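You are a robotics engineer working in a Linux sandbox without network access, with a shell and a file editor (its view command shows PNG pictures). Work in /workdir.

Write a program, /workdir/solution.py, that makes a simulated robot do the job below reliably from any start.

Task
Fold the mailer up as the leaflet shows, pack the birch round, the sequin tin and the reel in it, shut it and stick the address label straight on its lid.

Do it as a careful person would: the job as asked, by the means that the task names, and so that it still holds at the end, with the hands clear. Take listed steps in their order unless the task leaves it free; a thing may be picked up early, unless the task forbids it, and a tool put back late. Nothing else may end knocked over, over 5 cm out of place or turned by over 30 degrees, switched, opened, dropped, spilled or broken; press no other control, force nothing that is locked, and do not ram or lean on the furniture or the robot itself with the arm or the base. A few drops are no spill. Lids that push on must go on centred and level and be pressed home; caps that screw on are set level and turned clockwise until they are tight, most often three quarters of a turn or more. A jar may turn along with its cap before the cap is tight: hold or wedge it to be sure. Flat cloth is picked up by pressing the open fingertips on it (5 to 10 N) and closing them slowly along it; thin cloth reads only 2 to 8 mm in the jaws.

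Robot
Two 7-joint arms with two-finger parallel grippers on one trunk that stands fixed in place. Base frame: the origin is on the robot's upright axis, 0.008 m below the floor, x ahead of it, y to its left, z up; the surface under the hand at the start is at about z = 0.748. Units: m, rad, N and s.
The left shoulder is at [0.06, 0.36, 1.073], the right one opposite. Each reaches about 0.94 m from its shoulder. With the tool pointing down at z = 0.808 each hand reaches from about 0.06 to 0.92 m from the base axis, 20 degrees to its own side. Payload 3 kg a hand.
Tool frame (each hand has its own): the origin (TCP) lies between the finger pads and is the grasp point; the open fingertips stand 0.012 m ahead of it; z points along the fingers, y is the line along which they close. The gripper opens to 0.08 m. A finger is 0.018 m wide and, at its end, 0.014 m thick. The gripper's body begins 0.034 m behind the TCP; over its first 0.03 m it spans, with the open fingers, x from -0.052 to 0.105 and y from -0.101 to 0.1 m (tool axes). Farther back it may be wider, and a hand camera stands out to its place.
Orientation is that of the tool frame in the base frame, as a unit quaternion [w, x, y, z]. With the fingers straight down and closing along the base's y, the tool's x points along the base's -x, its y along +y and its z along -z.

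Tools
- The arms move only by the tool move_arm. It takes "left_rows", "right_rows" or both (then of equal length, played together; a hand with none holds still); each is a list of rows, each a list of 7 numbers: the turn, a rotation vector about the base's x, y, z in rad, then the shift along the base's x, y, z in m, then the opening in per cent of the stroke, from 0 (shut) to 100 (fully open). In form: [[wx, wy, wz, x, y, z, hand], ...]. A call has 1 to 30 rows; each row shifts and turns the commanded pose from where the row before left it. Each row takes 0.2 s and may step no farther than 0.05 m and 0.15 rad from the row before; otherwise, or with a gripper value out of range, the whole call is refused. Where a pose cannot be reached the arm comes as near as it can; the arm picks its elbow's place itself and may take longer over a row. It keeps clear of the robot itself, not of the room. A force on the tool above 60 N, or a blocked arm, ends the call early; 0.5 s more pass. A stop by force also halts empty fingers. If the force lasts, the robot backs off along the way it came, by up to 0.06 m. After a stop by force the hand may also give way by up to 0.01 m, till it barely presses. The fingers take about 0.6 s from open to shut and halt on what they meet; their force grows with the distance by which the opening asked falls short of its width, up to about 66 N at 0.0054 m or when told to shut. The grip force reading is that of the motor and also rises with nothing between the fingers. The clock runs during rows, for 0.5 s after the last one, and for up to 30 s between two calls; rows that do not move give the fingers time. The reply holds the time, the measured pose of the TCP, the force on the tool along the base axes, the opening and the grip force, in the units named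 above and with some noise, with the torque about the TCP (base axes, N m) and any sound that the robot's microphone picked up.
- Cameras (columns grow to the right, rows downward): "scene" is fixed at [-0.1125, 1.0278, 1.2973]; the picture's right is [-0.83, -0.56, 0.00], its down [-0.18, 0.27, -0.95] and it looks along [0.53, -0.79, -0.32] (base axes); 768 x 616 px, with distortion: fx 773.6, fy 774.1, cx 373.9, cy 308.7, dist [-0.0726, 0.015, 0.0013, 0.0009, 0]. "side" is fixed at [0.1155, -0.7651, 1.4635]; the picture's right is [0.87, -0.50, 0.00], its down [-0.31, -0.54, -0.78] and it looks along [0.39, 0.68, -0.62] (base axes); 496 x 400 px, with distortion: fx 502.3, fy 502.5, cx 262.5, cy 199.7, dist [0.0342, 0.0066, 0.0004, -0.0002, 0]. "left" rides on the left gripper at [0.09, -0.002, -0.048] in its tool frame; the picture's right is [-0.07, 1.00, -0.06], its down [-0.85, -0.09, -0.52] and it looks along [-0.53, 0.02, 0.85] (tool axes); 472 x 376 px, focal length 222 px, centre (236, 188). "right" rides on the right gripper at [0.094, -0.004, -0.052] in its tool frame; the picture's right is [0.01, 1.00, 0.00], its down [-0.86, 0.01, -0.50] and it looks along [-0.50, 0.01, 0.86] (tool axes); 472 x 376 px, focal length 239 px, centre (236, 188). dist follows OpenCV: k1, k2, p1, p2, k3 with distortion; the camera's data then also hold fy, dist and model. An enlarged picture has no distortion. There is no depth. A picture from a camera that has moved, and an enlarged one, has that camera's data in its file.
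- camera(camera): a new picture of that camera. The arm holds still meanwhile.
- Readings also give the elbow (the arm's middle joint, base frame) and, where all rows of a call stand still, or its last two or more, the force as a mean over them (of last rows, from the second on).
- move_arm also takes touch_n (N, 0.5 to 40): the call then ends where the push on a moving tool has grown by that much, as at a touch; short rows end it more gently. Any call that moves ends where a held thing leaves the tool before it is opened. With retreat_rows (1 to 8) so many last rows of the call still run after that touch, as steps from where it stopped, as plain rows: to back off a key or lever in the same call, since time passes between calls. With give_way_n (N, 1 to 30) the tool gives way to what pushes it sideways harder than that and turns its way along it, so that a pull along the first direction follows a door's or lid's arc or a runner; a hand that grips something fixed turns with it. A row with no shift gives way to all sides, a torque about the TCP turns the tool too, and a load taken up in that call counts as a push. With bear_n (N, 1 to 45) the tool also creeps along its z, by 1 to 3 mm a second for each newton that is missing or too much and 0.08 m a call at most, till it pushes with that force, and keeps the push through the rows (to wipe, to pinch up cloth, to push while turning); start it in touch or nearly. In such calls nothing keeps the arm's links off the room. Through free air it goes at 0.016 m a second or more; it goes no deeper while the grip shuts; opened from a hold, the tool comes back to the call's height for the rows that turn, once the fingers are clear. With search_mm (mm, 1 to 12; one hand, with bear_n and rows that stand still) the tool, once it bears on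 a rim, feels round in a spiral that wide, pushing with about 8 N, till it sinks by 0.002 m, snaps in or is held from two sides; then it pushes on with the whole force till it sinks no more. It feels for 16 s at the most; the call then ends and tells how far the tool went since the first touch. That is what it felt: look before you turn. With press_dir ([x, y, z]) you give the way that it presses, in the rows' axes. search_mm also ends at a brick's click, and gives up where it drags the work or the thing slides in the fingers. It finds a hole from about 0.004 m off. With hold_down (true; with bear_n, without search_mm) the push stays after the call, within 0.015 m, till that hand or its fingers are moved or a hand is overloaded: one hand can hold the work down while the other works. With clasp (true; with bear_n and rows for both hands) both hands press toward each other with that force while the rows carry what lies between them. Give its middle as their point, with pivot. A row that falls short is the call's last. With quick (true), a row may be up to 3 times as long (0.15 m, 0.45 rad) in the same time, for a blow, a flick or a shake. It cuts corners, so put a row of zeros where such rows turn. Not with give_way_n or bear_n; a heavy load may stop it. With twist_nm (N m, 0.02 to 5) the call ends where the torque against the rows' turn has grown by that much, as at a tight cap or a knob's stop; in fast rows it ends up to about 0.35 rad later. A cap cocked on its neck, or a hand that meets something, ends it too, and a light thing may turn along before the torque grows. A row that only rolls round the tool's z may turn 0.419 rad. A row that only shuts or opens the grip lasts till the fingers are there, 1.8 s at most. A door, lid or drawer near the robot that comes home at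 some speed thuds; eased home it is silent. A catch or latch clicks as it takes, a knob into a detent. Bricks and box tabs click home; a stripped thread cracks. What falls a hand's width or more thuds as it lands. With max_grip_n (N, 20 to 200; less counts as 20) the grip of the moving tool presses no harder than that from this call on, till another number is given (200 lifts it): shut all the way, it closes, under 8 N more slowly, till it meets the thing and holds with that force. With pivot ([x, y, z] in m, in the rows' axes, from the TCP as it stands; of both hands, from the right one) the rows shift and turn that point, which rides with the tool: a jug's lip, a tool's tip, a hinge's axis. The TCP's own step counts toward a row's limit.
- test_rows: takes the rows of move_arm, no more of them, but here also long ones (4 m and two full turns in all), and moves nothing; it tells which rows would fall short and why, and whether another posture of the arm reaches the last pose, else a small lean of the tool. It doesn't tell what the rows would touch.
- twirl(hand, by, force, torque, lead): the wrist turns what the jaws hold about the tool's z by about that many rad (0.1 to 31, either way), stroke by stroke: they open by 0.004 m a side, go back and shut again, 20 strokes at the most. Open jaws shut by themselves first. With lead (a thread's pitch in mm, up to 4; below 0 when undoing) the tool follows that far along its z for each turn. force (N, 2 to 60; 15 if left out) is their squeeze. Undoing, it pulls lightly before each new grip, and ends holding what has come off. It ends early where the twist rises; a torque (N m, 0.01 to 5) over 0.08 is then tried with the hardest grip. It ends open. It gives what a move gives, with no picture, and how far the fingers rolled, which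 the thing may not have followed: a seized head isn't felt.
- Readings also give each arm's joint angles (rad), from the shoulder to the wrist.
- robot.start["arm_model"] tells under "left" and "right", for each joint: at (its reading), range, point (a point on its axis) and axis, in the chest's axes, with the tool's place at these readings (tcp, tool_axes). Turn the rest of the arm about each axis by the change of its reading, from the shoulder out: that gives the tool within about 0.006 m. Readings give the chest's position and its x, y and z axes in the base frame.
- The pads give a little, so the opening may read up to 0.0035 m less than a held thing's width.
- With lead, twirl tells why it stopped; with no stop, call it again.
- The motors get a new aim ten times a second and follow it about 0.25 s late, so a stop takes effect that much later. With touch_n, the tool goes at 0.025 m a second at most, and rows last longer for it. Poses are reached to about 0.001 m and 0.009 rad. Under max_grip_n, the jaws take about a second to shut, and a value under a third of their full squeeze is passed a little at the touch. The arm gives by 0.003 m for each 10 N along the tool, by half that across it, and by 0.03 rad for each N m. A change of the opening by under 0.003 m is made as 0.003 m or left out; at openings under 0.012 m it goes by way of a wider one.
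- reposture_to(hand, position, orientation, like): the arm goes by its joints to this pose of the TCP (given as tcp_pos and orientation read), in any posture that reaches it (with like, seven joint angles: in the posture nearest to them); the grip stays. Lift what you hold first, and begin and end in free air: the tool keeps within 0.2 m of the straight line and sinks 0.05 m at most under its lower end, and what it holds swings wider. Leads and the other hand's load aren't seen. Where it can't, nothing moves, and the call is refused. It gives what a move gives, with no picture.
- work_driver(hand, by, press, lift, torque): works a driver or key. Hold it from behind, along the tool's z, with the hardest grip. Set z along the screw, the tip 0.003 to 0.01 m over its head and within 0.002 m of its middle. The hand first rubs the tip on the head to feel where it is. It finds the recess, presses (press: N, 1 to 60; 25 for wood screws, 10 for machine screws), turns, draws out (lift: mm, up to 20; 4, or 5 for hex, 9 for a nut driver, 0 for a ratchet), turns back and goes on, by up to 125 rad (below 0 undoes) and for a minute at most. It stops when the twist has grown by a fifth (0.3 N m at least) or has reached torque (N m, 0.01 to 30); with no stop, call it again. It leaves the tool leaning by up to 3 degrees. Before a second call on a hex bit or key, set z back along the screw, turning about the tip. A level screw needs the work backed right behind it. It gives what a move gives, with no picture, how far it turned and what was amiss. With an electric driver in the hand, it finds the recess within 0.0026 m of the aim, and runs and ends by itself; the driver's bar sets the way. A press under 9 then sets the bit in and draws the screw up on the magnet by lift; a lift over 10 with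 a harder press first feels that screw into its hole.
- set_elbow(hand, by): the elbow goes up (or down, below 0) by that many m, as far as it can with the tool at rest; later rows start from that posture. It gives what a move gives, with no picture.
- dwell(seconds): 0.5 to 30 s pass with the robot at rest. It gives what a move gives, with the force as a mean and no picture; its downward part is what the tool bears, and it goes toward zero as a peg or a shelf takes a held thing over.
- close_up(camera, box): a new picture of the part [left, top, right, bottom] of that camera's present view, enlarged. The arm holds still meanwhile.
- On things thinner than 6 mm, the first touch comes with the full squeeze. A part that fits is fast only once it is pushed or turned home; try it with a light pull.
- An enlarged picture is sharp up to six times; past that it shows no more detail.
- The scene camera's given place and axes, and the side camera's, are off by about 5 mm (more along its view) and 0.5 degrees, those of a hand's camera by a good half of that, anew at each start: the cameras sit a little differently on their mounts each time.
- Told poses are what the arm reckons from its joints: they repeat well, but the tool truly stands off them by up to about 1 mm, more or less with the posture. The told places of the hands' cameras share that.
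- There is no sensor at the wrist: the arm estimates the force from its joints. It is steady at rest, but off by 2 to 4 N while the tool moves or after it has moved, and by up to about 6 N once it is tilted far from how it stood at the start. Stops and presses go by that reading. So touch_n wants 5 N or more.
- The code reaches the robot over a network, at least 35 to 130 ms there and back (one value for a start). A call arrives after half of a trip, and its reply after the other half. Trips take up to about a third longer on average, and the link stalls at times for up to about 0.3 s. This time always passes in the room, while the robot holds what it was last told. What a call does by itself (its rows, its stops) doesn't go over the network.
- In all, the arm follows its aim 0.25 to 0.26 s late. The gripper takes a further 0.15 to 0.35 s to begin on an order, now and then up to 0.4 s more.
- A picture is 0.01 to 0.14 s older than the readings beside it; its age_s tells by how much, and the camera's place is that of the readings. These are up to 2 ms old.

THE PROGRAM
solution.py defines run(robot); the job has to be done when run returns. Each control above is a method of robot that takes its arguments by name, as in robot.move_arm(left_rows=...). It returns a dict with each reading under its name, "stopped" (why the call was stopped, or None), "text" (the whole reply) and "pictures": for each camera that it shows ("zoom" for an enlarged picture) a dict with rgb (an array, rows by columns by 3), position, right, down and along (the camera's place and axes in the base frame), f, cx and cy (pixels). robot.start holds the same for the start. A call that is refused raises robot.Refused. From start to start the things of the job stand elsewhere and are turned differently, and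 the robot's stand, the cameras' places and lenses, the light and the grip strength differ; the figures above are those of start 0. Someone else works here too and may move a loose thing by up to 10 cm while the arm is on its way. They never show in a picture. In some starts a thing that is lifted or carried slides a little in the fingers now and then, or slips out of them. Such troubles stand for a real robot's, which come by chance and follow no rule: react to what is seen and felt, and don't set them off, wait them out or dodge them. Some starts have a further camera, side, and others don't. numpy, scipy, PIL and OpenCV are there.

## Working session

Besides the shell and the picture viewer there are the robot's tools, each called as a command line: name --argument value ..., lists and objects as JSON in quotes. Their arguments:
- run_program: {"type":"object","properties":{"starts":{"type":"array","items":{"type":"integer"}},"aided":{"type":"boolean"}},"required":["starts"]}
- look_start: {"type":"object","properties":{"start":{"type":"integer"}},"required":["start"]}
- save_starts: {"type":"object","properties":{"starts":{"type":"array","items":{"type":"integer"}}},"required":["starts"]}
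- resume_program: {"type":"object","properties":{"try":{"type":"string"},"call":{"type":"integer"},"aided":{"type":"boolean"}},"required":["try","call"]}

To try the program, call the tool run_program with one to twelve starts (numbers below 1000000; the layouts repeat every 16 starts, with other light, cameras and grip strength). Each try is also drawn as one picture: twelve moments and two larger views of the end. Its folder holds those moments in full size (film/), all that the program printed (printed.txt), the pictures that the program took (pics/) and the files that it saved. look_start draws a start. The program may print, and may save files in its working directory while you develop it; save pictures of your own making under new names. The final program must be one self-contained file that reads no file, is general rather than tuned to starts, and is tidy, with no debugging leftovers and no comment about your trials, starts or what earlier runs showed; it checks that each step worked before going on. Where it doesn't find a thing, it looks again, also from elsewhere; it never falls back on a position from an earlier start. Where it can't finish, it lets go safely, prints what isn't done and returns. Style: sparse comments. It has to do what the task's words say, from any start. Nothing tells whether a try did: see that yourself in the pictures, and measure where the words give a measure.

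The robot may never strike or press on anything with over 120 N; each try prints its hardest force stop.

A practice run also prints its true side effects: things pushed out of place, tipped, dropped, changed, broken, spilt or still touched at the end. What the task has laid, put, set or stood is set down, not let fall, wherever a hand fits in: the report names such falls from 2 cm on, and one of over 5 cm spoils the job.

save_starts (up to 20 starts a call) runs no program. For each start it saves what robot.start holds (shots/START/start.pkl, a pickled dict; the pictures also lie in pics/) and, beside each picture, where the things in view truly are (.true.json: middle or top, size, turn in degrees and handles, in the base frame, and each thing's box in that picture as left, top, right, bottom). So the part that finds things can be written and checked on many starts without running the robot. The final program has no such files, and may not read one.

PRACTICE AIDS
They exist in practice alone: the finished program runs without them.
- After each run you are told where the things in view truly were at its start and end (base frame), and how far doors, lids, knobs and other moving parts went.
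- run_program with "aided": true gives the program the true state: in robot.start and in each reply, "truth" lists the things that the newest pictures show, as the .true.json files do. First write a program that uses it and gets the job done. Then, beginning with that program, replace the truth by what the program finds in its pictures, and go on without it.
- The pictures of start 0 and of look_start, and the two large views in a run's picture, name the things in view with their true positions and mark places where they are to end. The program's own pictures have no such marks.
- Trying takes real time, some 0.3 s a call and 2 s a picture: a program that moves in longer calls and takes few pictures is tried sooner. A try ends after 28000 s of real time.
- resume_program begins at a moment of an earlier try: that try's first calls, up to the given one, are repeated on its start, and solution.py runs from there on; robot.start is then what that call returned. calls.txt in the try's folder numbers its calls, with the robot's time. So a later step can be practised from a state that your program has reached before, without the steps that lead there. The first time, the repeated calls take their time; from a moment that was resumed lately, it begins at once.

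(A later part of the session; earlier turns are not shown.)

```bash
cd /workdir; wc src/*; cat src/10_base.py src/20_hand.py
```

```text
  111   437  3027 src/10_base.py
  131   575  5540 src/20_hand.py
   68   410  3081 src/30_model.py
  247  1551 12483 src/40_see.py
  106   667  5562 src/45_things.py
  101   697  5435 src/50_plan.py
  214  1551 10904 src/60_folds.py
   75   570  4063 src/65_label.py
  487  2388 23313 src/70_job.py
   15    67   587 src/90_run.py
 1555  8913 73995 total
"""Folds the mailer, packs the three goods, shuts the lid and sticks the label on it.

Lengths are in mm and angles in degrees, except in the robot's own calls.
The mailer's frame lies on the table under the middle of its floor, x to the
right and y toward the lid. A side k is -1 for left and +1 for right.
"""
from collections import namedtuple
from contextlib import suppress
from itertools import product

import cv2
import numpy as np
from scipy import ndimage
from scipy.optimize import least_squares, linear_sum_assignment
from scipy.spatial import ConvexHull
from scipy.spatial.distance import cdist
from scipy.spatial.transform import Rotation

X, Y, Z = np.eye(3)
SIDES = (-1, 1)
TIP = 12
DOWN = np.array([[0.0, -1, 0], [-1, 0, 0], [0, 0, -1]])

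Pose = namedtuple("Pose", "p R gap")
norm = np.linalg.norm


class Trouble(Exception):
    """A step did not go as planned and may be tried again."""


def cos(a):
    return np.cos(np.radians(a))


def sin(a):
    return np.sin(np.radians(a))


def bearing(v):
    return np.degrees(np.arctan2(v[..., 1], v[..., 0]))


def wrap(a, period=360):
    return (a + period / 2) % period - period / 2


def unit(v):
    return v / (norm(v, axis=-1, keepdims=True) + 1e-12)


def turn(axis, angle=1.0):
    return cv2.Rodrigues(np.radians(angle) * np.asarray(axis, float))[0]


def tool(x, y, z, yaw=0, rx=0, ry=0, gap=0, jaw=0):
    """The pose that puts the fingertips, or a point `jaw` beside them, on x, y, z.

    At yaw 0 the jaws close along x and the camera is on the -y side.
    """
    R = turn(X, rx) @ turn(Y, ry) @ turn(Z, yaw) @ DOWN
    return Pose(np.array([x, y, z]) - R @ [0, jaw, TIP], R, gap)


def raised(pose, z):
    return pose._replace(p=np.array([*pose.p[:2], z + TIP]))


def attitude(R):
    """Splits a tool's orientation into its lean and the heading of its camera."""
    axis = np.cross(-Z, R[:, 2])
    lean = unit(axis) * np.degrees(np.arctan2(norm(axis), -R[2, 2]))
    return lean, bearing(-turn(lean).T @ R[:, 0])


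class Frame:
    """An upright frame, given in the base frame."""

    def __init__(self, x=0.0, y=0.0, yaw=0.0, z=0.0):
        self.spot, self.z = np.array([x, y, yaw], float), z

    @property
    def o(self):
        return np.array([*self.spot[:2], self.z])

    @property
    def R(self):
        return turn(Z, self.spot[2])

    def out(self, points):
        return np.asarray(points) @ self.R.T + self.o

    def into(self, points):
        return (np.asarray(points) - self.o) @ self.R

    def place(self, pose):
        return Pose(self.out(pose.p), self.R @ pose.R, pose.gap)


def spread(spots, points):
    """Where local points lie for each of many spots (x, y, yaw): spots by points by 3."""
    x, y, yaw = np.asarray(spots, np.float32).T[..., None]
    u, v, w = np.asarray(points, np.float32).T
    c, s = cos(yaw), sin(yaw)
    return np.stack([x + c * u - s * v, y + s * u + c * v, w + 0 * x], -1)


def grid(*axes):
    return np.stack(np.meshgrid(*axes, indexing="ij"), -1).reshape(-1, len(axes))


class Hand:
    """One arm. Poses are given in `frame`, that of the thing it is working on."""

    def __init__(self, robot, side):
        self.robot, self.side = robot, side
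        self.name = "right" if side > 0 else "left"
        self.reply = robot.start
        model = robot.start["arm_model"][self.name]
        self.shoulder = 1000 * np.add(robot.start["chest position"], model["point"][0])
        self.roll_range = np.degrees(model["range"][6])
        self.frame = Frame()
        self.aim = self.measured()
        self.mount = np.zeros(6)

    def reading(self, what):
        return np.array(self.reply[f"{self.name}_{what}"], float)

    def measured(self):
        R = Rotation.from_quat(np.roll(self.reading("orientation"), -1)).as_matrix()
        return Pose(1000 * self.reading("tcp_pos"), R, self.width)

    @property
    def width(self):
        return 1000 * float(self.reading("gripper_width"))

    @property
    def tip(self):
        p, R, _ = self.measured()
        return self.frame.into(p + TIP * R[:, 2])

    @property
    def force(self):
        return self.reading("wrist_force") @ self.frame.R

    def resync(self):
        self.aim = self.measured()._replace(gap=self.aim.gap)

    def here(self, x=0, y=0, z=0, gap=None):
        p, R, now = self.aim
        return Pose(self.frame.into(p) + [x, y, z], self.frame.R.T @ R, now if gap is None else gap)

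    def rows(self, poses, step, spin_step=0.14):
        poses, rows = [self.aim, *map(self.frame.place, poses)], []
        for last, pose in zip(poses, poses[1:]):
            spin, shift = Rotation.from_matrix(pose.R @ last.R.T).as_rotvec(), pose.p - last.p
            n = max(1, int(np.ceil(max(norm(shift) / step, norm(spin) / spin_step) - 1e-6)))
            rows += [[*spin / n, *shift / n / 1000, np.clip(pose.gap / 0.8, 0, 100)]] * n
        return np.array(rows).tolist()

    def reaches(self, *poses):
        return "fall short" not in self.robot.test_rows(**{f"{self.name}_rows": self.rows(poses, 500, 2)})["text"]

    def go(self, *poses, step=20, wait=0, **options):
        """Moves through the poses at `step` mm a row; tells whether a touch ended the move."""
        rows, self.aim = self.rows(poses, step), self.frame.place(poses[-1])
        rows += [[0] * 6 + rows[-1][6:]] * wait
        for i in range(0, len(rows), 30):
            self.reply = self.robot.move_arm(**{f"{self.name}_rows": rows[i:i + 30]}, **options)
            stop = self.reply["stopped"]
            if stop or "out of reach" in self.reply["text"]:
                self.resync()
                if stop and "as much as was asked" in stop:
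                    return True
                raise Trouble(stop or f"the {self.name} hand fell short")
        if "bear_n" in options:
            self.resync()
        return False

    def close(self, force=200):
        self.go(self.here(gap=0), wait=6, max_grip_n=force)
        return self.width

    def open(self, gap):
        self.go(self.here(gap=gap), wait=4)

    def bear(self, force, way=-Z):
        self.go(self.here(), wait=7, bear_n=force, hold_down=True, press_dir=(self.frame.R @ way).tolist())

    def rise(self, z):
        if self.tip[2] < z - 3:
            self.go(self.here(z=z - self.tip[2]), step=30, wait=1)
            self.resync()

    def roll(self, p, heading):
        """Roughly how far the last joint is from the middle of its range at this place and heading."""
        return wrap(self.side * (bearing(p - self.shoulder) - heading) - self.roll_range.mean())

    def route(self, pose):
        """Steps to a pose that turn the hand the way round that the wrist allows."""
        ends = []
        for p, R, _ in (self.here(), pose):
            lean, heading = attitude(R)
            heading += self.frame.spot[2]
            at = self.frame.out(p)
            heading = bearing(at - self.shoulder) - self.side * (self.roll_range.mean() + self.roll(at, heading))
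            ends.append(np.r_[p, lean, heading - self.frame.spot[2] - 90])
        change = ends[1] - ends[0]
        n = int(max(norm(change[:3]) / 42, norm(change[3:]) / 7.5)) + 2
        return [Pose(v[:3], turn(v[3:6]) @ turn(Z, v[6]) @ DOWN, pose.gap) for v in np.linspace(*ends, n)[1:]]

    def travel(self, frame, pose, over):
        """Goes to a pose in free air, with the fingertips at least at height `over` on the way."""
        self.frame = frame
        self.rise(over)
        above = raised(pose, max(over, pose.p[2] - TIP))
        try:
            self.go(*self.route(above), step=45, wait=1)
            twisted = abs(self.reading("joint angles")[4]) > 1.2 and norm(attitude(pose.R)[0]) < 15
        except Trouble:
            if self.reply["stopped"]:
                raise
            twisted = True
        if twisted:
            self.reposture(above)
        if norm(above.p - pose.p) > 1:
            self.go(pose, step=25, wait=1)
        self.resync()

    def reposture(self, pose, like=None):
        p, R, _ = self.frame.place(pose)
        roll = self.roll(p, attitude(R)[1]) + self.roll_range.mean()
        like = like or [self.side * np.radians(bearing(p - self.shoulder)), 0, 0, 2.3, 0, 1.0, np.radians(roll)]
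        try:
            self.reply = self.robot.reposture_to(
                hand=self.name, position=(p / 1000).tolist(), like=[float(q) for q in like],
                orientation=np.roll(Rotation.from_matrix(R).as_quat(), 1).tolist())
        except self.robot.Refused as refusal:
            raise Trouble(str(refusal))
        self.resync()
```

```bash
cd /workdir; cat src/30_model.py src/40_see.py
```

```text
Panel = namedtuple("Panel", "parent hinge outward outline")


def pattern():
    """The mailer's panels as they lie flat, each with a point of its hinge."""
    def whole(half):
        return half + [(-x, y) for x, y in half[::-1]]

    table = {
        ("floor", 0): (None, (0, 0), Y, whole([(98.5, -61.5), (98.5, 61.5)])),
        ("front", 0): (("floor", 0), (0, -61.5), -Y, whole([(95, -130.5), (95, -61.5)])),
        ("back", 0): (("floor", 0), (0, 61.5), Y, whole([(95, 61.5), (95, 130.5)])),
        ("lid", 0): (("back", 0), (0, 130.5), Y, whole([(87, 130.5), (87, 250.5)])),
        ("flap", 0): (("lid", 0), (0, 250.5), Y, whole([(82, 250.5), (82, 294), (76, 306), (64, 312.5)])),
    }
    for k in SIDES:
        for name, parent, outline in (
            ("front ear", ("front", 0), [(95, -128), (128, -126.5), (152, -113), (152, -66), (95, -64.5)]),
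            ("back ear", ("back", 0), [(95, 64.5), (152, 66), (152, 113), (128, 126.5), (95, 128)]),
            ("wing", ("lid", 0), [(87, 131.5), (108, 139), (126, 154), (146.5, 183), (146.5, 222), (87, 243)]),
            ("outer", ("floor", 0), [(98.5, -63), (167.5, -63), (167.5, 63), (98.5, 63)]),
            ("strip", ("outer", k), [(167.5, -58.5), (174, -58.5), (174, 58.5), (167.5, 58.5)]),
            ("inner", ("strip", k), [(174, -58.5), (240.5, -56), (240.5, 56), (174, 58.5)]),
        ):
            table[name, k] = (parent, (k * outline[0][0], 0), k * X, [(k * x, y) for x, y in outline[::k]])
    return {key: Panel(parent, np.array([*hinge, CARD / 2]), outward, np.array([(*p, CARD / 2) for p in outline]))
            for key, (parent, hinge, outward, outline) in table.items()}


CARD = 3.0
PANELS = pattern()


def rim(outline, spacing, margin=0):
    """Points along an anticlockwise level outline, and the outward normals there."""
    points, normals = [], []
    for a, b in zip(outline, np.roll(outline, -1, 0)):
        length = norm(b - a)
        if length > 2 * margin:
            for s in np.linspace(margin, length - margin, int((length - 2 * margin) / spacing) + 2):
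                points.append(a + (b - a) * s / length)
                normals.append(np.cross(b - a, Z) / length)
    return np.array(points), np.array(normals)


def folded(angles):
    """The rotation and shift that take each panel from flat to where it is at these angles."""
    moves = {None: (np.eye(3), np.zeros(3))}
    for key, panel in PANELS.items():
        R, t = moves[panel.parent]
        fold = turn(np.cross(panel.outward, Z), angles[key])
        moves[key] = R @ fold, t + R @ (panel.hinge - fold @ panel.hinge)
    del moves[None]
    return moves


class Mailer(Frame):
    def __init__(self, *place):
        super().__init__(*place)
        self.angles = dict.fromkeys(PANELS, 0.0)
        self.locked = set()

    def shape(self):
        """Points on the edges of all panels, in the mailer's frame."""
        points = [rim(PANELS[key].outline, 35)[0] @ R.T + t for key, (R, t) in folded(self.angles).items()]
        return np.unique(np.round(np.vstack(points) / 4) * 4, axis=0)


def hand_spheres(pose, with_camera):
    spheres = [(0, k * (pose.gap / 2 + y), z, r) for k in SIDES
               for y, z, r in ((6, 6, 16), (8, -5, 16), (12, -17, 17), (16, -29, 20))]
    spheres += [(0, y, -66, 42) for y in range(-75, 76, 30)]
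    if with_camera:
        spheres += [(60, 0, -80, 30), (102, 0, -62, 38)] + [(0, 0, z, 62) for z in (-120, -180, -240)]
    return [(pose.p + pose.R @ sphere[:3], sphere[3]) for sphere in spheres]


class View:
    """A picture from a hand's camera; what the hands hide reads as NaN."""

    def __init__(self, picture, hand, own, other):
        self.hand, self.tool = hand, own.R
        self.told = 1000 * np.array(picture["position"])
        self.axes = np.array([picture[name] for name in ("right", "down", "along")])
        self.f, self.centre = picture["f"], np.array([picture["cx"], picture["cy"]]) - 0.5
        self.rgb = cv2.GaussianBlur(np.asarray(picture["rgb"], np.float32), (0, 0), 0.7)
        rays = self.rays(np.indices(self.rgb.shape[1::-1]).T)
        for centre, radius in hand_spheres(own, False) + hand_spheres(other, True):
            to = centre - self.told
            self.rgb[rays @ to > np.sqrt(max(to @ to - radius ** 2, 0))] = np.nan
        self.tone = np.log(self.rgb + 10)
        r, g, b = self.tone.transpose(2, 0, 1)
        self.red = np.tanh((r - g) / 2)
        self.white = self.tone.min(2)
        self.wood = 2.5 * np.minimum(r, g) - 1.5 * b
        rough = np.sqrt(abs(cv2.cornerMinEigenVal(np.nan_to_num(g), 3)))
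        line = cv2.morphologyEx(np.nan_to_num(self.red), cv2.MORPH_BLACKHAT, np.ones((7, 7)))
        self.cuts = cv2.GaussianBlur(3 * rough + 2 * line + 0 * g, (0, 0), 1.0)
        self.cuts -= 1.5 * np.nanmedian(self.cuts)

    @property
    def eye(self):
        return self.told + self.tool @ self.hand.mount[:3]

    @property
    def basis(self):
        return turn(self.tool @ self.hand.mount[3:]) @ self.axes.T

    def rays(self, pixels):
        flat = (pixels - self.centre) / self.f
        return unit(np.concatenate([flat, np.ones_like(flat[..., :1])], -1) @ self.basis.T)

    def project(self, points):
        d = (points - self.eye) @ self.basis
        return self.centre + self.f * d[..., :2] / np.maximum(d[..., 2:], 1)

    @staticmethod
    def sample(field, pixels):
        if field.ndim == 3:
            return np.stack([View.sample(field[..., i], pixels) for i in range(field.shape[2])], -1)
        return ndimage.map_coordinates(field, np.moveaxis(pixels, -1, 0)[::-1], order=1, cval=np.nan)

    def across(self, points, tangents, outward):
        """Pixels of edge points, and the unit steps in the picture that cross the edges outward."""
        at = self.project(points)
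        step = unit(self.project(points + tangents) - at)[..., ::-1] * [1, -1]
        return at, step * np.sign(((self.project(points + outward) - at) * step).sum(-1, keepdims=True))

    def edges(self, field, at, step, reach):
        """Where a field falls most steeply near each pixel, and by how much."""
        s = np.arange(-reach - 2, reach + 2.1, 0.5)
        profile = self.sample(field, at[:, None] + s[:, None] * step[:, None])
        fall, s = profile[:, :-6] - profile[:, 6:], s[3:-3]
        fall = norm(fall, axis=2) if fall.ndim == 3 else fall
        seen = ~np.isnan(fall).any(1)
        fall, rows = np.nan_to_num(fall), np.arange(len(at))
        i = (fall * (1 - 0.3 * (s / reach) ** 2))[:, 1:-1].argmax(1) + 1
        a, b, c = (fall[rows, i + j] for j in (-1, 0, 1))
        return self.sharpen(at + s[i, None] * step, step), np.where(seen, b * (b >= np.maximum(a, c)), np.nan)

    def ridges(self, at, step, reach):
        """Where a cut edge of the card shows most near each pixel, and how strongly."""
        s = np.arange(-reach, reach + 0.1, 0.5)
        profile = self.sample(self.cuts, at[:, None] + s[:, None] * step[:, None])
        i = (profile * (1 - 0.3 * (s / reach) ** 2)).argmax(1)
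        return at + s[i, None] * step, profile[np.arange(len(at)), i] * (abs(s[i]) < reach)

    def sharpen(self, at, step):
        """Moves edge pixels to where the colour is half way between those on either side."""
        colours = self.sample(self.rgb, at[:, None] + np.linspace(-2.5, 2.5, 11)[:, None] * step[:, None])
        colours = colours - colours[:, -1:]
        inside = (colours * colours[:, :1]).sum(2) / ((colours[:, :1] ** 2).sum(2) + 1)
        return at + np.nan_to_num(0.5 * (np.clip(inside, 0, 1) - 0.5).sum(1, keepdims=True)) * step


class Chart:
    """A level grid of points, for pictures as from straight above."""

    def __init__(self, middle, half, cell):
        self.cell, self.corner = cell, np.array(middle, float) - [half, half, 0]
        steps = np.arange(0, 2 * half + 1e-6, cell)
        self.points = self.corner + grid(steps, steps, [0]).reshape(len(steps), len(steps), 3).swapaxes(0, 1)

    def draw(self, view, field):
        return view.sample(field, view.project(self.points))

    def cells(self, points, eye):
        ray = points - eye
        level = eye + ray * (self.corner[2] - eye[2]) / np.minimum(ray[:, 2:], -20)
        return (level - self.corner)[:, :2] / self.cell

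    def place(self, cells):
        return self.corner[:2] + self.cell * np.asarray(cells)


def two_levels(values):
    values = values[~np.isnan(values)]
    low, high = np.percentile(values, [10, 99])
    for _ in range(6):
        split = values >= (low + high) / 2
        low, high = np.median(values[~split]), np.median(values[split])
    return low, high


def search_mailer(mailer, views, reach, swing):
    """Moves the model to where its outline best covers the red in the views."""
    chart = Chart(mailer.o + CARD * Z, 340 + reach, 5)
    signs = []
    for view in views:
        low, high = two_levels(view.red)
        sign = np.clip(4 * (chart.draw(view, view.red) - low) / (high - low) - 2, -1, 1)
        signs.append(np.nan_to_num(sign).astype(np.float32))
    outlines = [PANELS[key].outline @ R.T + t for key, (R, t) in folded(mailer.angles).items()]
    found = []
    for yaw in mailer.spot[2] + np.arange(-swing, swing + 1, 2.5):
        frame, score = Frame(*mailer.spot[:2], yaw, mailer.z), 0
        for view, sign in zip(views, signs):
            shape = np.zeros((137, 137), np.float32)
            for outline in outlines:
                cells = chart.cells(frame.out(outline), view.eye) - reach / 5
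                cv2.fillPoly(shape, [np.round(cells).astype(np.int32)], 1.0)
            score = score + cv2.matchTemplate(sign, shape, cv2.TM_CCORR)
        _, best, _, cell = cv2.minMaxLoc(score)
        found.append((best, *(mailer.spot[:2] + 5 * np.array(cell) - reach), wrap(yaw + 90) - 90))
    mailer.spot = np.array(max(found)[1:])


class Outline:
    """The points on the panels' edges that a view should show, as borders of red or as brown lines."""

    rims = {key: rim(panel.outline, 6, 4) for key, panel in PANELS.items()}
    owner = np.concatenate([[i] * len(points) for i, (points, _) in enumerate(rims.values())])
    flat, outward = map(np.vstack, zip(*rims.values()))

    def __init__(self, mailer, view):
        self.mailer, self.view = mailer, view
        eye = mailer.into(view.eye)
        R, t = (np.array(part)[self.owner] for part in zip(*folded(mailer.angles).values()))
        points, outward = np.einsum("nij,nj->ni", R, self.flat) + t, np.einsum("nij,nj->ni", R, self.outward)
        face, sight, scale = R[:, :, 2], unit(eye - points), view.f / norm(eye - points, axis=1)
        slant = (sight * face).sum(1)
        cut = ~self.covered(self.flat + 0.7 * self.outward)
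        facing = cut * (sight * outward).sum(1)
        lift = np.sign(slant)[:, None] * CARD / 2
        alone = np.all([np.isinf(self.depth(eye, points + lift * face + d * outward)) for d in (2, 7)], 0)
        corrugated = abs(self.outward[:, 1]) > 0.5
        brown = (facing > 0.6) & (points[:, 2] > 10) & (corrugated | ~alone)
        lift[brown] = 0
        points = points + lift * face
        keep = brown | (alone | (CARD * facing * scale > 1.8)) & (abs(slant) > 0.15)
        keep &= self.depth(eye, points + np.where(brown, 1, -4)[:, None] * outward) > 0.995
        pixels, lines = view.project(mailer.out(points)), keep & brown
        keep &= brown | (cdist(pixels, pixels[lines]) > 6 * scale[lines]).all(1)
        self.owner, self.flat, self.brown = self.owner[keep], (self.flat + lift * Z)[keep], brown[keep]
        self.cut, self.slack = cut[keep], np.maximum(1, scale[keep])
        self.at, self.step = view.across(mailer.out(points[keep]), np.cross(face, outward)[keep] @ mailer.R.T,
                                         outward[keep] @ mailer.R.T)

    @staticmethod
    def within(points, outline):
        normals = np.cross(np.roll(outline, -1, 0) - outline, Z)
        return (points @ normals.T <= (outline * normals).sum(1)).all(1)

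    def covered(self, points):
        return np.any([self.within(points, panel.outline) for panel in PANELS.values()], 0)

    def depth(self, eye, points):
        """At what share of the way to each point its ray first meets the card."""
        first = np.full(len(points), np.inf)
        for key, (R, t) in folded(self.mailer.angles).items():
            start, ray = (eye - t) @ R, (points - eye) @ R
            share = (CARD / 2 - start[2]) / (ray[:, 2] + 1e-9)
            hit = (share > 0) & self.within(start + share[:, None] * ray, PANELS[key].outline)
            first[hit] = np.minimum(first, share)[hit]
        return first

    def evidence(self):
        inside, outside = (self.view.sample(self.view.red, self.at + s * self.step) for s in (-2.5, 1.5))
        strength = np.where(self.brown, self.view.sample(self.view.cuts, self.at), inside - outside)
        return np.nansum(np.tanh(np.maximum(strength[self.cut], 0) / 0.12) - 0.3)

    def match(self, reach):
        self.found, self.fall = self.view.edges(self.view.red, self.at, self.step, reach)
        some, step = self.brown, self.step * self.slack[:, None]
        self.found[some], self.fall[some] = self.view.ridges(self.at[some], step[some], reach)
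        self.good = self.fall > 0.06
        return self

    def errors(self, R, t):
        points = np.einsum("nij,nj->ni", R[self.owner], self.flat) + t[self.owner]
        return (((self.view.project(self.mailer.out(points)) - self.found) * self.step).sum(1) / self.slack)[self.good]


def scan_angle(mailer, views, key):
    """Sets a panel to the angle at which the model's edges show best."""
    def score(angle):
        mailer.angles[key] = angle
        return sum(Outline(mailer, view).evidence() for view in views) - abs(angle - expected) / 40

    expected = mailer.angles[key]
    mailer.angles[key] = max(np.arange(-70 if key[0] in ("lid", "front ear") else 0, 121, 2.0), key=score)


def fit_mailer(mailer, views, hands=()):
    """Fits the model's edges to the views, and the given hands' cameras to the model.

    Returns the share of the edges that were found where the model has them.
    """
    give = [3.0 if abs(a) > 8 and key not in mailer.locked else 0.4 for key, a in mailer.angles.items()]
    scale = np.r_[8, 8, 3, 10 if hands else 0, give, np.tile([3, 3, 3, 0.4, 0.4, 0.4], len(hands))]
    start = np.concatenate([mailer.spot, [mailer.z], list(mailer.angles.values())] + [hand.mount for hand in hands])

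    def errors(change):
        spot, z, angles, *mounts = np.split(start + change * scale, np.cumsum([3, 1, len(PANELS), 6]))
        mailer.spot, mailer.z = spot, z[0]
        mailer.angles.update(zip(PANELS, angles))
        for hand, mount in zip(hands, mounts):
            hand.mount = mount
        R, t = map(np.array, zip(*folded(mailer.angles).values()))
        return np.concatenate([outline.errors(R, t) for outline in outlines])

    def cost(change):
        e = errors(change)
        return np.r_[0.6 * np.sign(e) * np.sqrt(np.log1p((e / soft) ** 2)) * soft, change]

    change = np.zeros(len(start))
    for reach, soft in ((10, 4), (6, 2), (3, 0.8), (3, 0.6)):
        outlines = [Outline(mailer, view).match(reach) for view in views]
        change = least_squares(cost, change, method="lm", xtol=1e-3, ftol=1e-3).x
        near = abs(errors(change)) < 1.5
    mailer.angles.update({key: 0 for key, a in mailer.angles.items() if abs(a) < 4})
    mailer.angles.update(dict.fromkeys(mailer.locked, 90))
    return near.sum() / max(40, sum(np.isfinite(outline.fall).sum() for outline in outlines))
```

```bash
cd /workdir; cat src/50_plan.py src/60_folds.py
```

```text
def hand_shape(pose):
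    jaw = 13 + pose.gap / 2
    fingers = [(x, k * (jaw + flare), TIP - z) for x in (-9, 9) for k in SIDES for flare, z in ((0, 0), (8, 25))]
    body = [(x, y, -34) for x in (-26, 26) for y in np.linspace(-101, 101, 5)]
    camera = [(x, y, -28) for x in (80, 118) for y in (-25, 25)]
    return np.array(fingers + body + camera) @ pose.R.T + pose.p


def excess(value, easy, limit):
    """0 while a value is on the easy side, 1 at its limit, and rising fast past it."""
    return np.maximum((value - easy) / (limit - easy), 0) ** 2


def crowding(spots, points, blocks):
    placed = spread(spots, points)
    return sum(excess(block.distance(placed).min(1), 25, 10) for block in blocks)


Needs = namedtuple("Needs", "poses rests room also", defaults=((), (), None))


class Room:
    """Finds places for the mailer where the hands have room and reach, and ways to slide it there."""

    def __init__(self, mailer, hands, blocks):
        self.mailer, self.hands, self.blocks = mailer, hands, blocks
        standing = [mailer.out(0.9 * PANELS["floor", 0].outline)] + [b.corners() for b in blocks.values()]
        self.table = ConvexHull(np.vstack(standing)[:, :2]).equations

    def arm_strain(self, spots, poses):
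        reach, roll, near = np.zeros((3, len(spots)))
        wrists = {k: [] for k in SIDES}
        for k, pose in poses:
            hand = self.hands[k]
            tcp, wrist = (spread(spots, [pose.p, pose.p - 207 * pose.R[:, 2]]) + Z * self.mailer.z).swapaxes(0, 1)
            arm, axis = wrist - hand.shoulder, unit(tcp - wrist)
            if pose.R[2, 2] > -cos(30):
                reach = np.maximum(reach, excess(norm(arm, axis=1), 400, 330))
            arm -= 88 * unit(arm - axis * (arm * axis).sum(1, keepdims=True))
            reach = np.maximum(reach, excess(norm(arm, axis=1), 660, 695))
            roll = np.maximum(roll, excess(abs(hand.roll(tcp, attitude(pose.R)[1] + spots[:, 2])), 134, 154))
            wrists[k].append(wrist[:, :2])
        for k in SIDES:
            shoulder = self.hands[k].shoulder[:2]
            for own, other in product(wrists[k], wrists[-k]):
                arm, to = own - shoulder, other - shoulder
                along = np.clip((arm * to).sum(1) / (arm * arm).sum(1), 0, 1)
                near = np.maximum(near, excess(norm(to - along[:, None] * arm, axis=1), 135, 115))
        return reach + roll + near

    def strain(self, spots, needs):
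        """How badly each spot suits a step: 0 is easy, about 1 is at some limit."""
        spots = np.atleast_2d(spots)
        rests = spread(spots, [(x, y, 0) for x, y in ((-50, 15), (50, 15), (0, 110), *needs.rests)])
        outside = (rests[..., :2] @ self.table[:, :2].T + self.table[:, 2]).max((1, 2))
        total = excess(outside, -10, 10) + self.arm_strain(spots, needs.poses)
        points = np.vstack([self.mailer.shape(), *needs.room] + [hand_shape(pose) for _, pose in needs.poses])
        worth = np.flatnonzero(total < total.min() + 20)
        for some in np.array_split(worth, len(worth) // 1000 + 1):
            total[some] += crowding(spots[some], points, self.blocks.values())
        return total + self.strain(spots, needs.also) if needs.also else total

    def best_spot(self, needs, following=()):
        """A spot for a step, if possible one that also serves the following steps, and its strain."""
        now = self.mailer.spot
        spots = np.vstack([now, grid(np.arange(300, 700, 10), np.arange(-400, 401, 10), np.arange(-130, -49, 5))])
        own = self.strain(spots, needs) + (wrap(spots[:, 2] + 90) / 60) ** 2
        if own[0] < max(0.5, own.min() + 0.2):
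            return now, own[0]
        good = own < own.min() + 0.25
        spots, own = spots[good], own[good]
        cost = own + norm(spots[:, :2] - now[:2], axis=1) / 1500 + norm(spots[:, :2] - [470, 0], axis=1) / 1500
        later = np.zeros(len(spots))
        for step in following:
            later = np.maximum(later, self.strain(spots, step))
            cost += 0.5 * np.minimum(later, 0.5)
        return spots[cost.argmin()], own[cost.argmin()]

    def way(self, goal, needs):
        """Spots that lead the mailer to the goal, and the worst strain on the way."""
        start, cell = self.mailer.spot, np.array([10, 10, 3])
        change = np.r_[goal[:2] - start[:2], wrap(goal[2] - start[2])]
        end = np.round(change / cell).astype(int)
        low, high = np.minimum(end, 0) - [9, 9, 4], np.maximum(end, 0) + [9, 9, 4]
        cells = grid(*map(np.arange, low, high + 1))
        strain = self.strain(start + cells * cell, needs).reshape(high - low + 1)
        steps = grid(*[(-1, 0, 1)] * 3)
        length = 0.05 * norm(steps, axis=1)
        togo = np.full(strain.shape, 1e9)
        togo[tuple(end - low)] = 0
        for _ in range(sum(strain.shape)):
            togo = np.minimum(togo, ndimage.grey_erosion(togo, structure=-length.reshape(3, 3, 3)) + strain)
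        path = [-low]
        while togo[tuple(path[-1])] > 0:
            around = np.clip(path[-1] + steps, 0, high - low)
            left = togo[tuple(around.T)]
            path.append(around[np.where(left < togo[tuple(path[-1])], left + length, np.inf).argmin()])
        spots = np.vstack([start + (np.array(path) + low) * cell, start + change, start + change])
        return ndimage.uniform_filter1d(spots, 3, axis=0, mode="nearest"), strain[tuple(np.array(path).T)].max()


Hold = namedtuple("Hold", "side kind place")


def pinch(k, lean=0):
    """Holding the mailer by its standing front wall."""
    return Hold(k, "pinch", (k * 61, -61.5, 38, k * 90, 0, k * lean, 50))


def press(k, x, y, yaw, lean=0):
    """Holding the blank down with the open fingertips."""
    return Hold(k, "press", (x, y, 9, yaw, 0, lean, 80))


def needs_of(hold, poses, rests=(), room=()):
    held = tool(*hold.place)
    if hold.kind == "press":
        rests = [*rests] + [(held.p + k * 47 * held.R[:, 1])[:2] for k in SIDES]
    return Needs([(hold.side, held)] + [(-hold.side, pose) for pose in poses], rests, room)


class Crease:
    """Lifts a flat panel by its edge and bends it so far over that it springs back to `rest`."""

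    def __init__(self, key, hold, hinge, width, yaws, top, rest, lean=0):
        self.key, self.hold, self.hinge, self.width = key, hold, np.array([*hinge, 0.0]), width
        self.yaws, self.top, self.rest, self.lean = yaws, top, rest, lean
        self.outward = PANELS[key].outward
        self.start = self.edge(width + 6, 0)
        self.needs = needs_of(hold, [self.start, self.behind(90), self.behind(top)])

    def edge(self, out, z, yaw=None, lean=0):
        """The pose with the back edge of a fingertip so far out from the hinge and so high."""
        R = turn(Z, self.yaws[0] if yaw is None else yaw) @ DOWN
        corner = -13 * R.T @ self.outward + [0, 0, TIP]
        R = turn(np.cross(Z, self.outward), lean) @ R
        return Pose(self.hinge + self.felt + out * self.outward + z * Z - R @ corner, R, 0)

    def behind(self, a, yaw=None):
        r = self.width - 12
        return self.edge(r * cos(a) + 1.5 * sin(a), 1.5 + r * sin(a) - 1.5 * cos(a),
                         self.yaws[1] if yaw is None else yaw, self.lean * np.clip((a - 90) / 40, 0, 1))

    def lift(self, hand):
        """Presses on the cut edge and takes it up by friction, so that a finger fits under it."""
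        w, self.felt = self.width, np.zeros(3)
        hand.go(self.edge(w + 6, 30), self.edge(w + 6, 7))
        touched = hand.go(self.edge(w + 6, -7), step=1.5, touch_n=8)
        if touched and hand.tip[2] > 2.2:
            raise Trouble("the finger came down on the card")
        self.felt = Z * (max(hand.tip[2], -1.5) if touched else 0.3)
        hand.go(self.edge(w + 6, 0.4), self.edge(w - 7, 0.4), step=3, wait=1)
        short = (hand.frame.into(hand.measured().p) - self.edge(w, 0).p) @ self.outward + 0.7
        if abs(short) > 5:
            raise Trouble("the card's edge was not felt where it was seen")
        self.felt = self.felt + short * self.outward
        angles = [a for a in (2, 4, 6, 9, 12, 16, 20, 25, 30, 36, 42, 48, 55) if a < 45 or self.key[0] == "inner"]
        arc = [self.edge((w - 7 + a / 25) * cos(a) + 1.2 * sin(a), 0.3 + (w - 7 + a / 15) * sin(a)) for a in angles]
        hand.go(*arc, step=12, wait=16)
        hand.go(*arc[-2:6:-1], self.edge(w + 5, w * sin(25)), step=12)

    def fold(self, hand, angle):
        if angle < 18:
            self.lift(hand)
        w, back = self.width, 0.62 * self.top - 25
        under = [self.edge(w * cos(a) - 3 + a / 20, max(2, w * sin(a) - 12))
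                 for a in (12, 16, 20, 25, 30, 37, 45, 55, 65, 75, 83)]
        hand.go(self.edge(w + 5, 3), *under, *[self.behind(90, yaw) for yaw in np.linspace(*self.yaws, 3)],
                *[self.behind(a) for a in np.linspace(90, self.top, 8)[1:]], step=12)
        hand.robot.dwell(seconds=8)
        hand.go(*[self.behind(a) for a in np.linspace(self.top, back, 12)[1:]],
                self.edge((w - 12) * cos(back) + 8, 140, self.yaws[1]), step=15)


class FrontEar:
    """Swings an ear of the standing front wall inward."""

    def __init__(self, k):
        self.k, self.key, self.hold, self.top, self.rest = k, ("front ear", k), pinch(-k), 147, 86
        self.start = self.behind(-55)
        self.needs = needs_of(self.hold, [self.start, self.behind(0), self.behind(self.top)])

    def behind(self, a, z=42):
        clear = 1.5 + 13 * abs(sin(a)) + 9 * abs(cos(a))
        return tool(self.k * (95 + 42 * cos(a) + clear * sin(a)), -61.5 + 42 * sin(a) - clear * cos(a), z)

    def fold(self, hand, angle):
        hand.go(self.start)
        hand.go(*[self.behind(a) for a in np.linspace(-45, self.top, 19)], step=12)
        hand.robot.dwell(seconds=8)
        hand.go(*[self.behind(a) for a in np.linspace(self.top, 70, 10)[1:]], self.behind(70, 140), step=15)


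def front_creases():
    """The ways to make the first fold, which has to be done wherever the blank lies."""
    places = ((85, 33, 180), (120, 45, 162), (85, 100, 90), (40, 100, 90))
    return [Crease(("front", 0), press(holder, -k * u, v, -k * yaw), (k * x, -61.5), 69.5, (k * 90,) * 2, 160, 90)
            for (u, v, yaw), x, holder, k in product(places, (70, 82), SIDES, SIDES)]


def other_creases(first):
    """The remaining creases, beginning on side `first`."""
    holds = {first: press(-first, -first * 72, 105, -first * 90, -first * 12),
             -first: press(first, first * 45, 135, first * 90)}
    steps = [Crease(("flap", 0), holds[first], (first * 50, 250.5), 62, (first * 90,) * 2, 146, 84)]
    for k, hold in holds.items():
        steps += [Crease(("wing", k), hold, (k * 87, 202), 60, (0, k * 90), 157, 93, 20),
                  Crease(("back ear", k), hold, (k * 95, 88), 57, (0, k * 90), 146, 86, 20),
                  Crease(("inner", k), pinch(-k), (k * 174, 0), 66, (0, 0), 92, 44),
                  FrontEar(k)]
    return steps


def wing_grip(k, wall, lid, gap=0):
    """The grip on a lid wing with the back wall and the lid at these angles to the table."""
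    u, v = 39.5, 23.5
    return tool(k * 87, 61.5 + 69 * cos(wall) + u * cos(lid) - v * sin(lid),
                1.5 + 69 * sin(wall) + u * sin(lid) + v * cos(lid), rx=lid - 25 - min(4, wall / 10), gap=gap)


class SideWall:
    """Rolls a side wall over the two ears and presses its tabs into the floor."""

    def __init__(self, k):
        self.k = k
        self.start = self.finger(238, 24)
        self.poses = [self.start, self.finger(190, 72, lean=18), self.finger(70, 85)]
        self.rests = [(k * 95, -40), (k * 95, 40)]

    def finger(self, out, z, gap=0, back=13, lean=0):
        """The pose with the back (or, with back=0, the pad) of the inner finger at this place."""
        return tool(self.k * out, -12, z, ry=self.k * lean, gap=gap, jaw=self.k * (gap / 2 + back))

    @staticmethod
    def face(outer, inner, along):
        """A point on the inner wall's outer face, with both walls at these angles to the table."""
        return np.array([98.5 + 69 * cos(outer) + 6.5 * cos(outer + 10) + along * cos(inner) + 1.5 * sin(inner),
                         1.5 + 69 * sin(outer) + 6.5 * sin(outer + 10) + along * sin(inner) - 1.5 * cos(inner)])

    def roll(self, hand):
        sweep = [self.finger(*(self.face(a, b, 66) + [1, -16] if b <= 90 else self.face(a, b, 50)))
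                 for a, b in ((0, 35), (0, 45), (5, 60), (12, 75), (22, 90), (35, 110), (45, 121), (55, 132),
                              (65, 145), (75, 160))]
        hand.go(self.start)
        hand.go(*sweep, step=10)
        hand.robot.dwell(seconds=3)
        hand.go(*sweep[:4:-1], self.finger(190, 95), self.finger(190, 72, lean=18), step=12)
        push = [self.face(a, b, 26) for a, b in ((32, 85), (42, 100), (55, 118), (68, 133), (80, 146), (91, 158))]
        hand.go(*[self.finger(*p, lean=18) for p in push], step=8)
        hand.go(*[self.finger(*push[-1], gap, lean=18) for gap in range(0, 37, 6)], wait=2)
        claw = ((81, 76, 34, 18), (78, 71, 26, 18), (75, 63, 26, 12), (74, 54, 27, 6), (74, 45, 27, 0),
                (75, 38, 27, 0), (80, 35, 22, 0), (85, 34, 16, 0))
        hand.go(*[self.finger(out, z, gap, 0, lean) for out, z, gap, lean in claw], step=4, wait=2)

    def lock(self, hand):
        """Squeezes the double wall and presses it down with the palm till its tabs click."""
        def astride(out, z, gap):
            return tool(self.k * out, -12, z, gap=gap)

        clicks = 0
        for _ in range(3):
            hand.go(astride(95, 34, 0), wait=6, max_grip_n=200)
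            clicks += hand.reply["text"].count("click")
            if hand.width < 7:
                raise Trouble("the side wall is not rolled over the ears")
            hand.go(astride(97, 33, 14), *[astride(out, 33, 18) for out in (100, 103, 105)], wait=3)
            hand.go(astride(108, 14, 18), step=1.5, wait=2)
            clicks += hand.reply["text"].count("click")
            hand.go(astride(100, 34, 18), step=8)
            if clicks >= 2:
                break
        hand.go(astride(95, 32, 16), astride(95, 15, 16), step=2, wait=8)
        hand.go(astride(95, 35, 20), astride(95, 110, 20), step=15)
        return clicks


class Lid:
    """Draws the lid down with one finger while the other tucks the flap in behind the front wall."""

    def __init__(self, k):
        self.k = k
        self.hold = Hold(-k, "rest", (-k * 101, 0, 76, -k * 90, 0, -k * 43, 60))
        self.start = self.finger((60, 250), 80, 0)
        self.needs = needs_of(self.hold, [self.finger((195, 135), 80, -20), self.claw(51, 113), self.claw(66, 108)],
                              [(x, y) for x in (-95, 95) for y in (-50, 50)])

    def finger(self, at, gap, lean):
        """The pose with the pad of the far finger at y, z."""
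        return tool(self.k * 10, *at, self.k * 90, rx=lean, gap=gap, jaw=-self.k * gap / 2)

    @staticmethod
    def face(a, along, off=1.5):
        return np.array([61.5 - along * sin(a) + off * cos(a), 70.5 + along * cos(a) + off * sin(a)])

    def claw(self, a, flap):
        far, b = self.face(a, 78), a + flap
        near = self.face(a, 120, 0) + [-36 * sin(b) + 1.5 * cos(b), 36 * cos(b) + 1.5 * sin(b)]
        return self.finger(far, norm(far - near), bearing(far - near))

    def shut(self, hand):
        hand.go(self.finger((195, 225), 80, -20), self.finger((172, 135), 80, -20))
        hand.go(*[self.finger(self.face(a, 120) - [5, 15], 80, -20) for a in (-45, -35, -25)],
                *[self.finger(self.face(a, along), 80, lean)
                  for a, along, lean in ((-10, 100, -20), (5, 95, -15), (20, 88, -10), (35, 80, -4))], step=10)
        for angles in (((42, 80), (45, 90), (47, 100), (49, 108), (51, 113)),
                       ((55, 113), (59, 112), (63, 110), (66, 108))):
            if norm(hand.force) > 15:
                raise Trouble("the lid jams")
            hand.go(*[self.claw(*pair) for pair in angles], step=4.5, wait=3)
        hand.go(*[self.finger(self.face(68, 78), gap, lean) for gap, lean in ((60, 20), (70, 12), (80, 5))],
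                *[self.finger(self.face(a, 78), 80, 0) for a in (72, 78, 84)], step=4, wait=1)
        hand.go(self.finger((-16.5, 60), 80, 0), step=2, touch_n=15)
```

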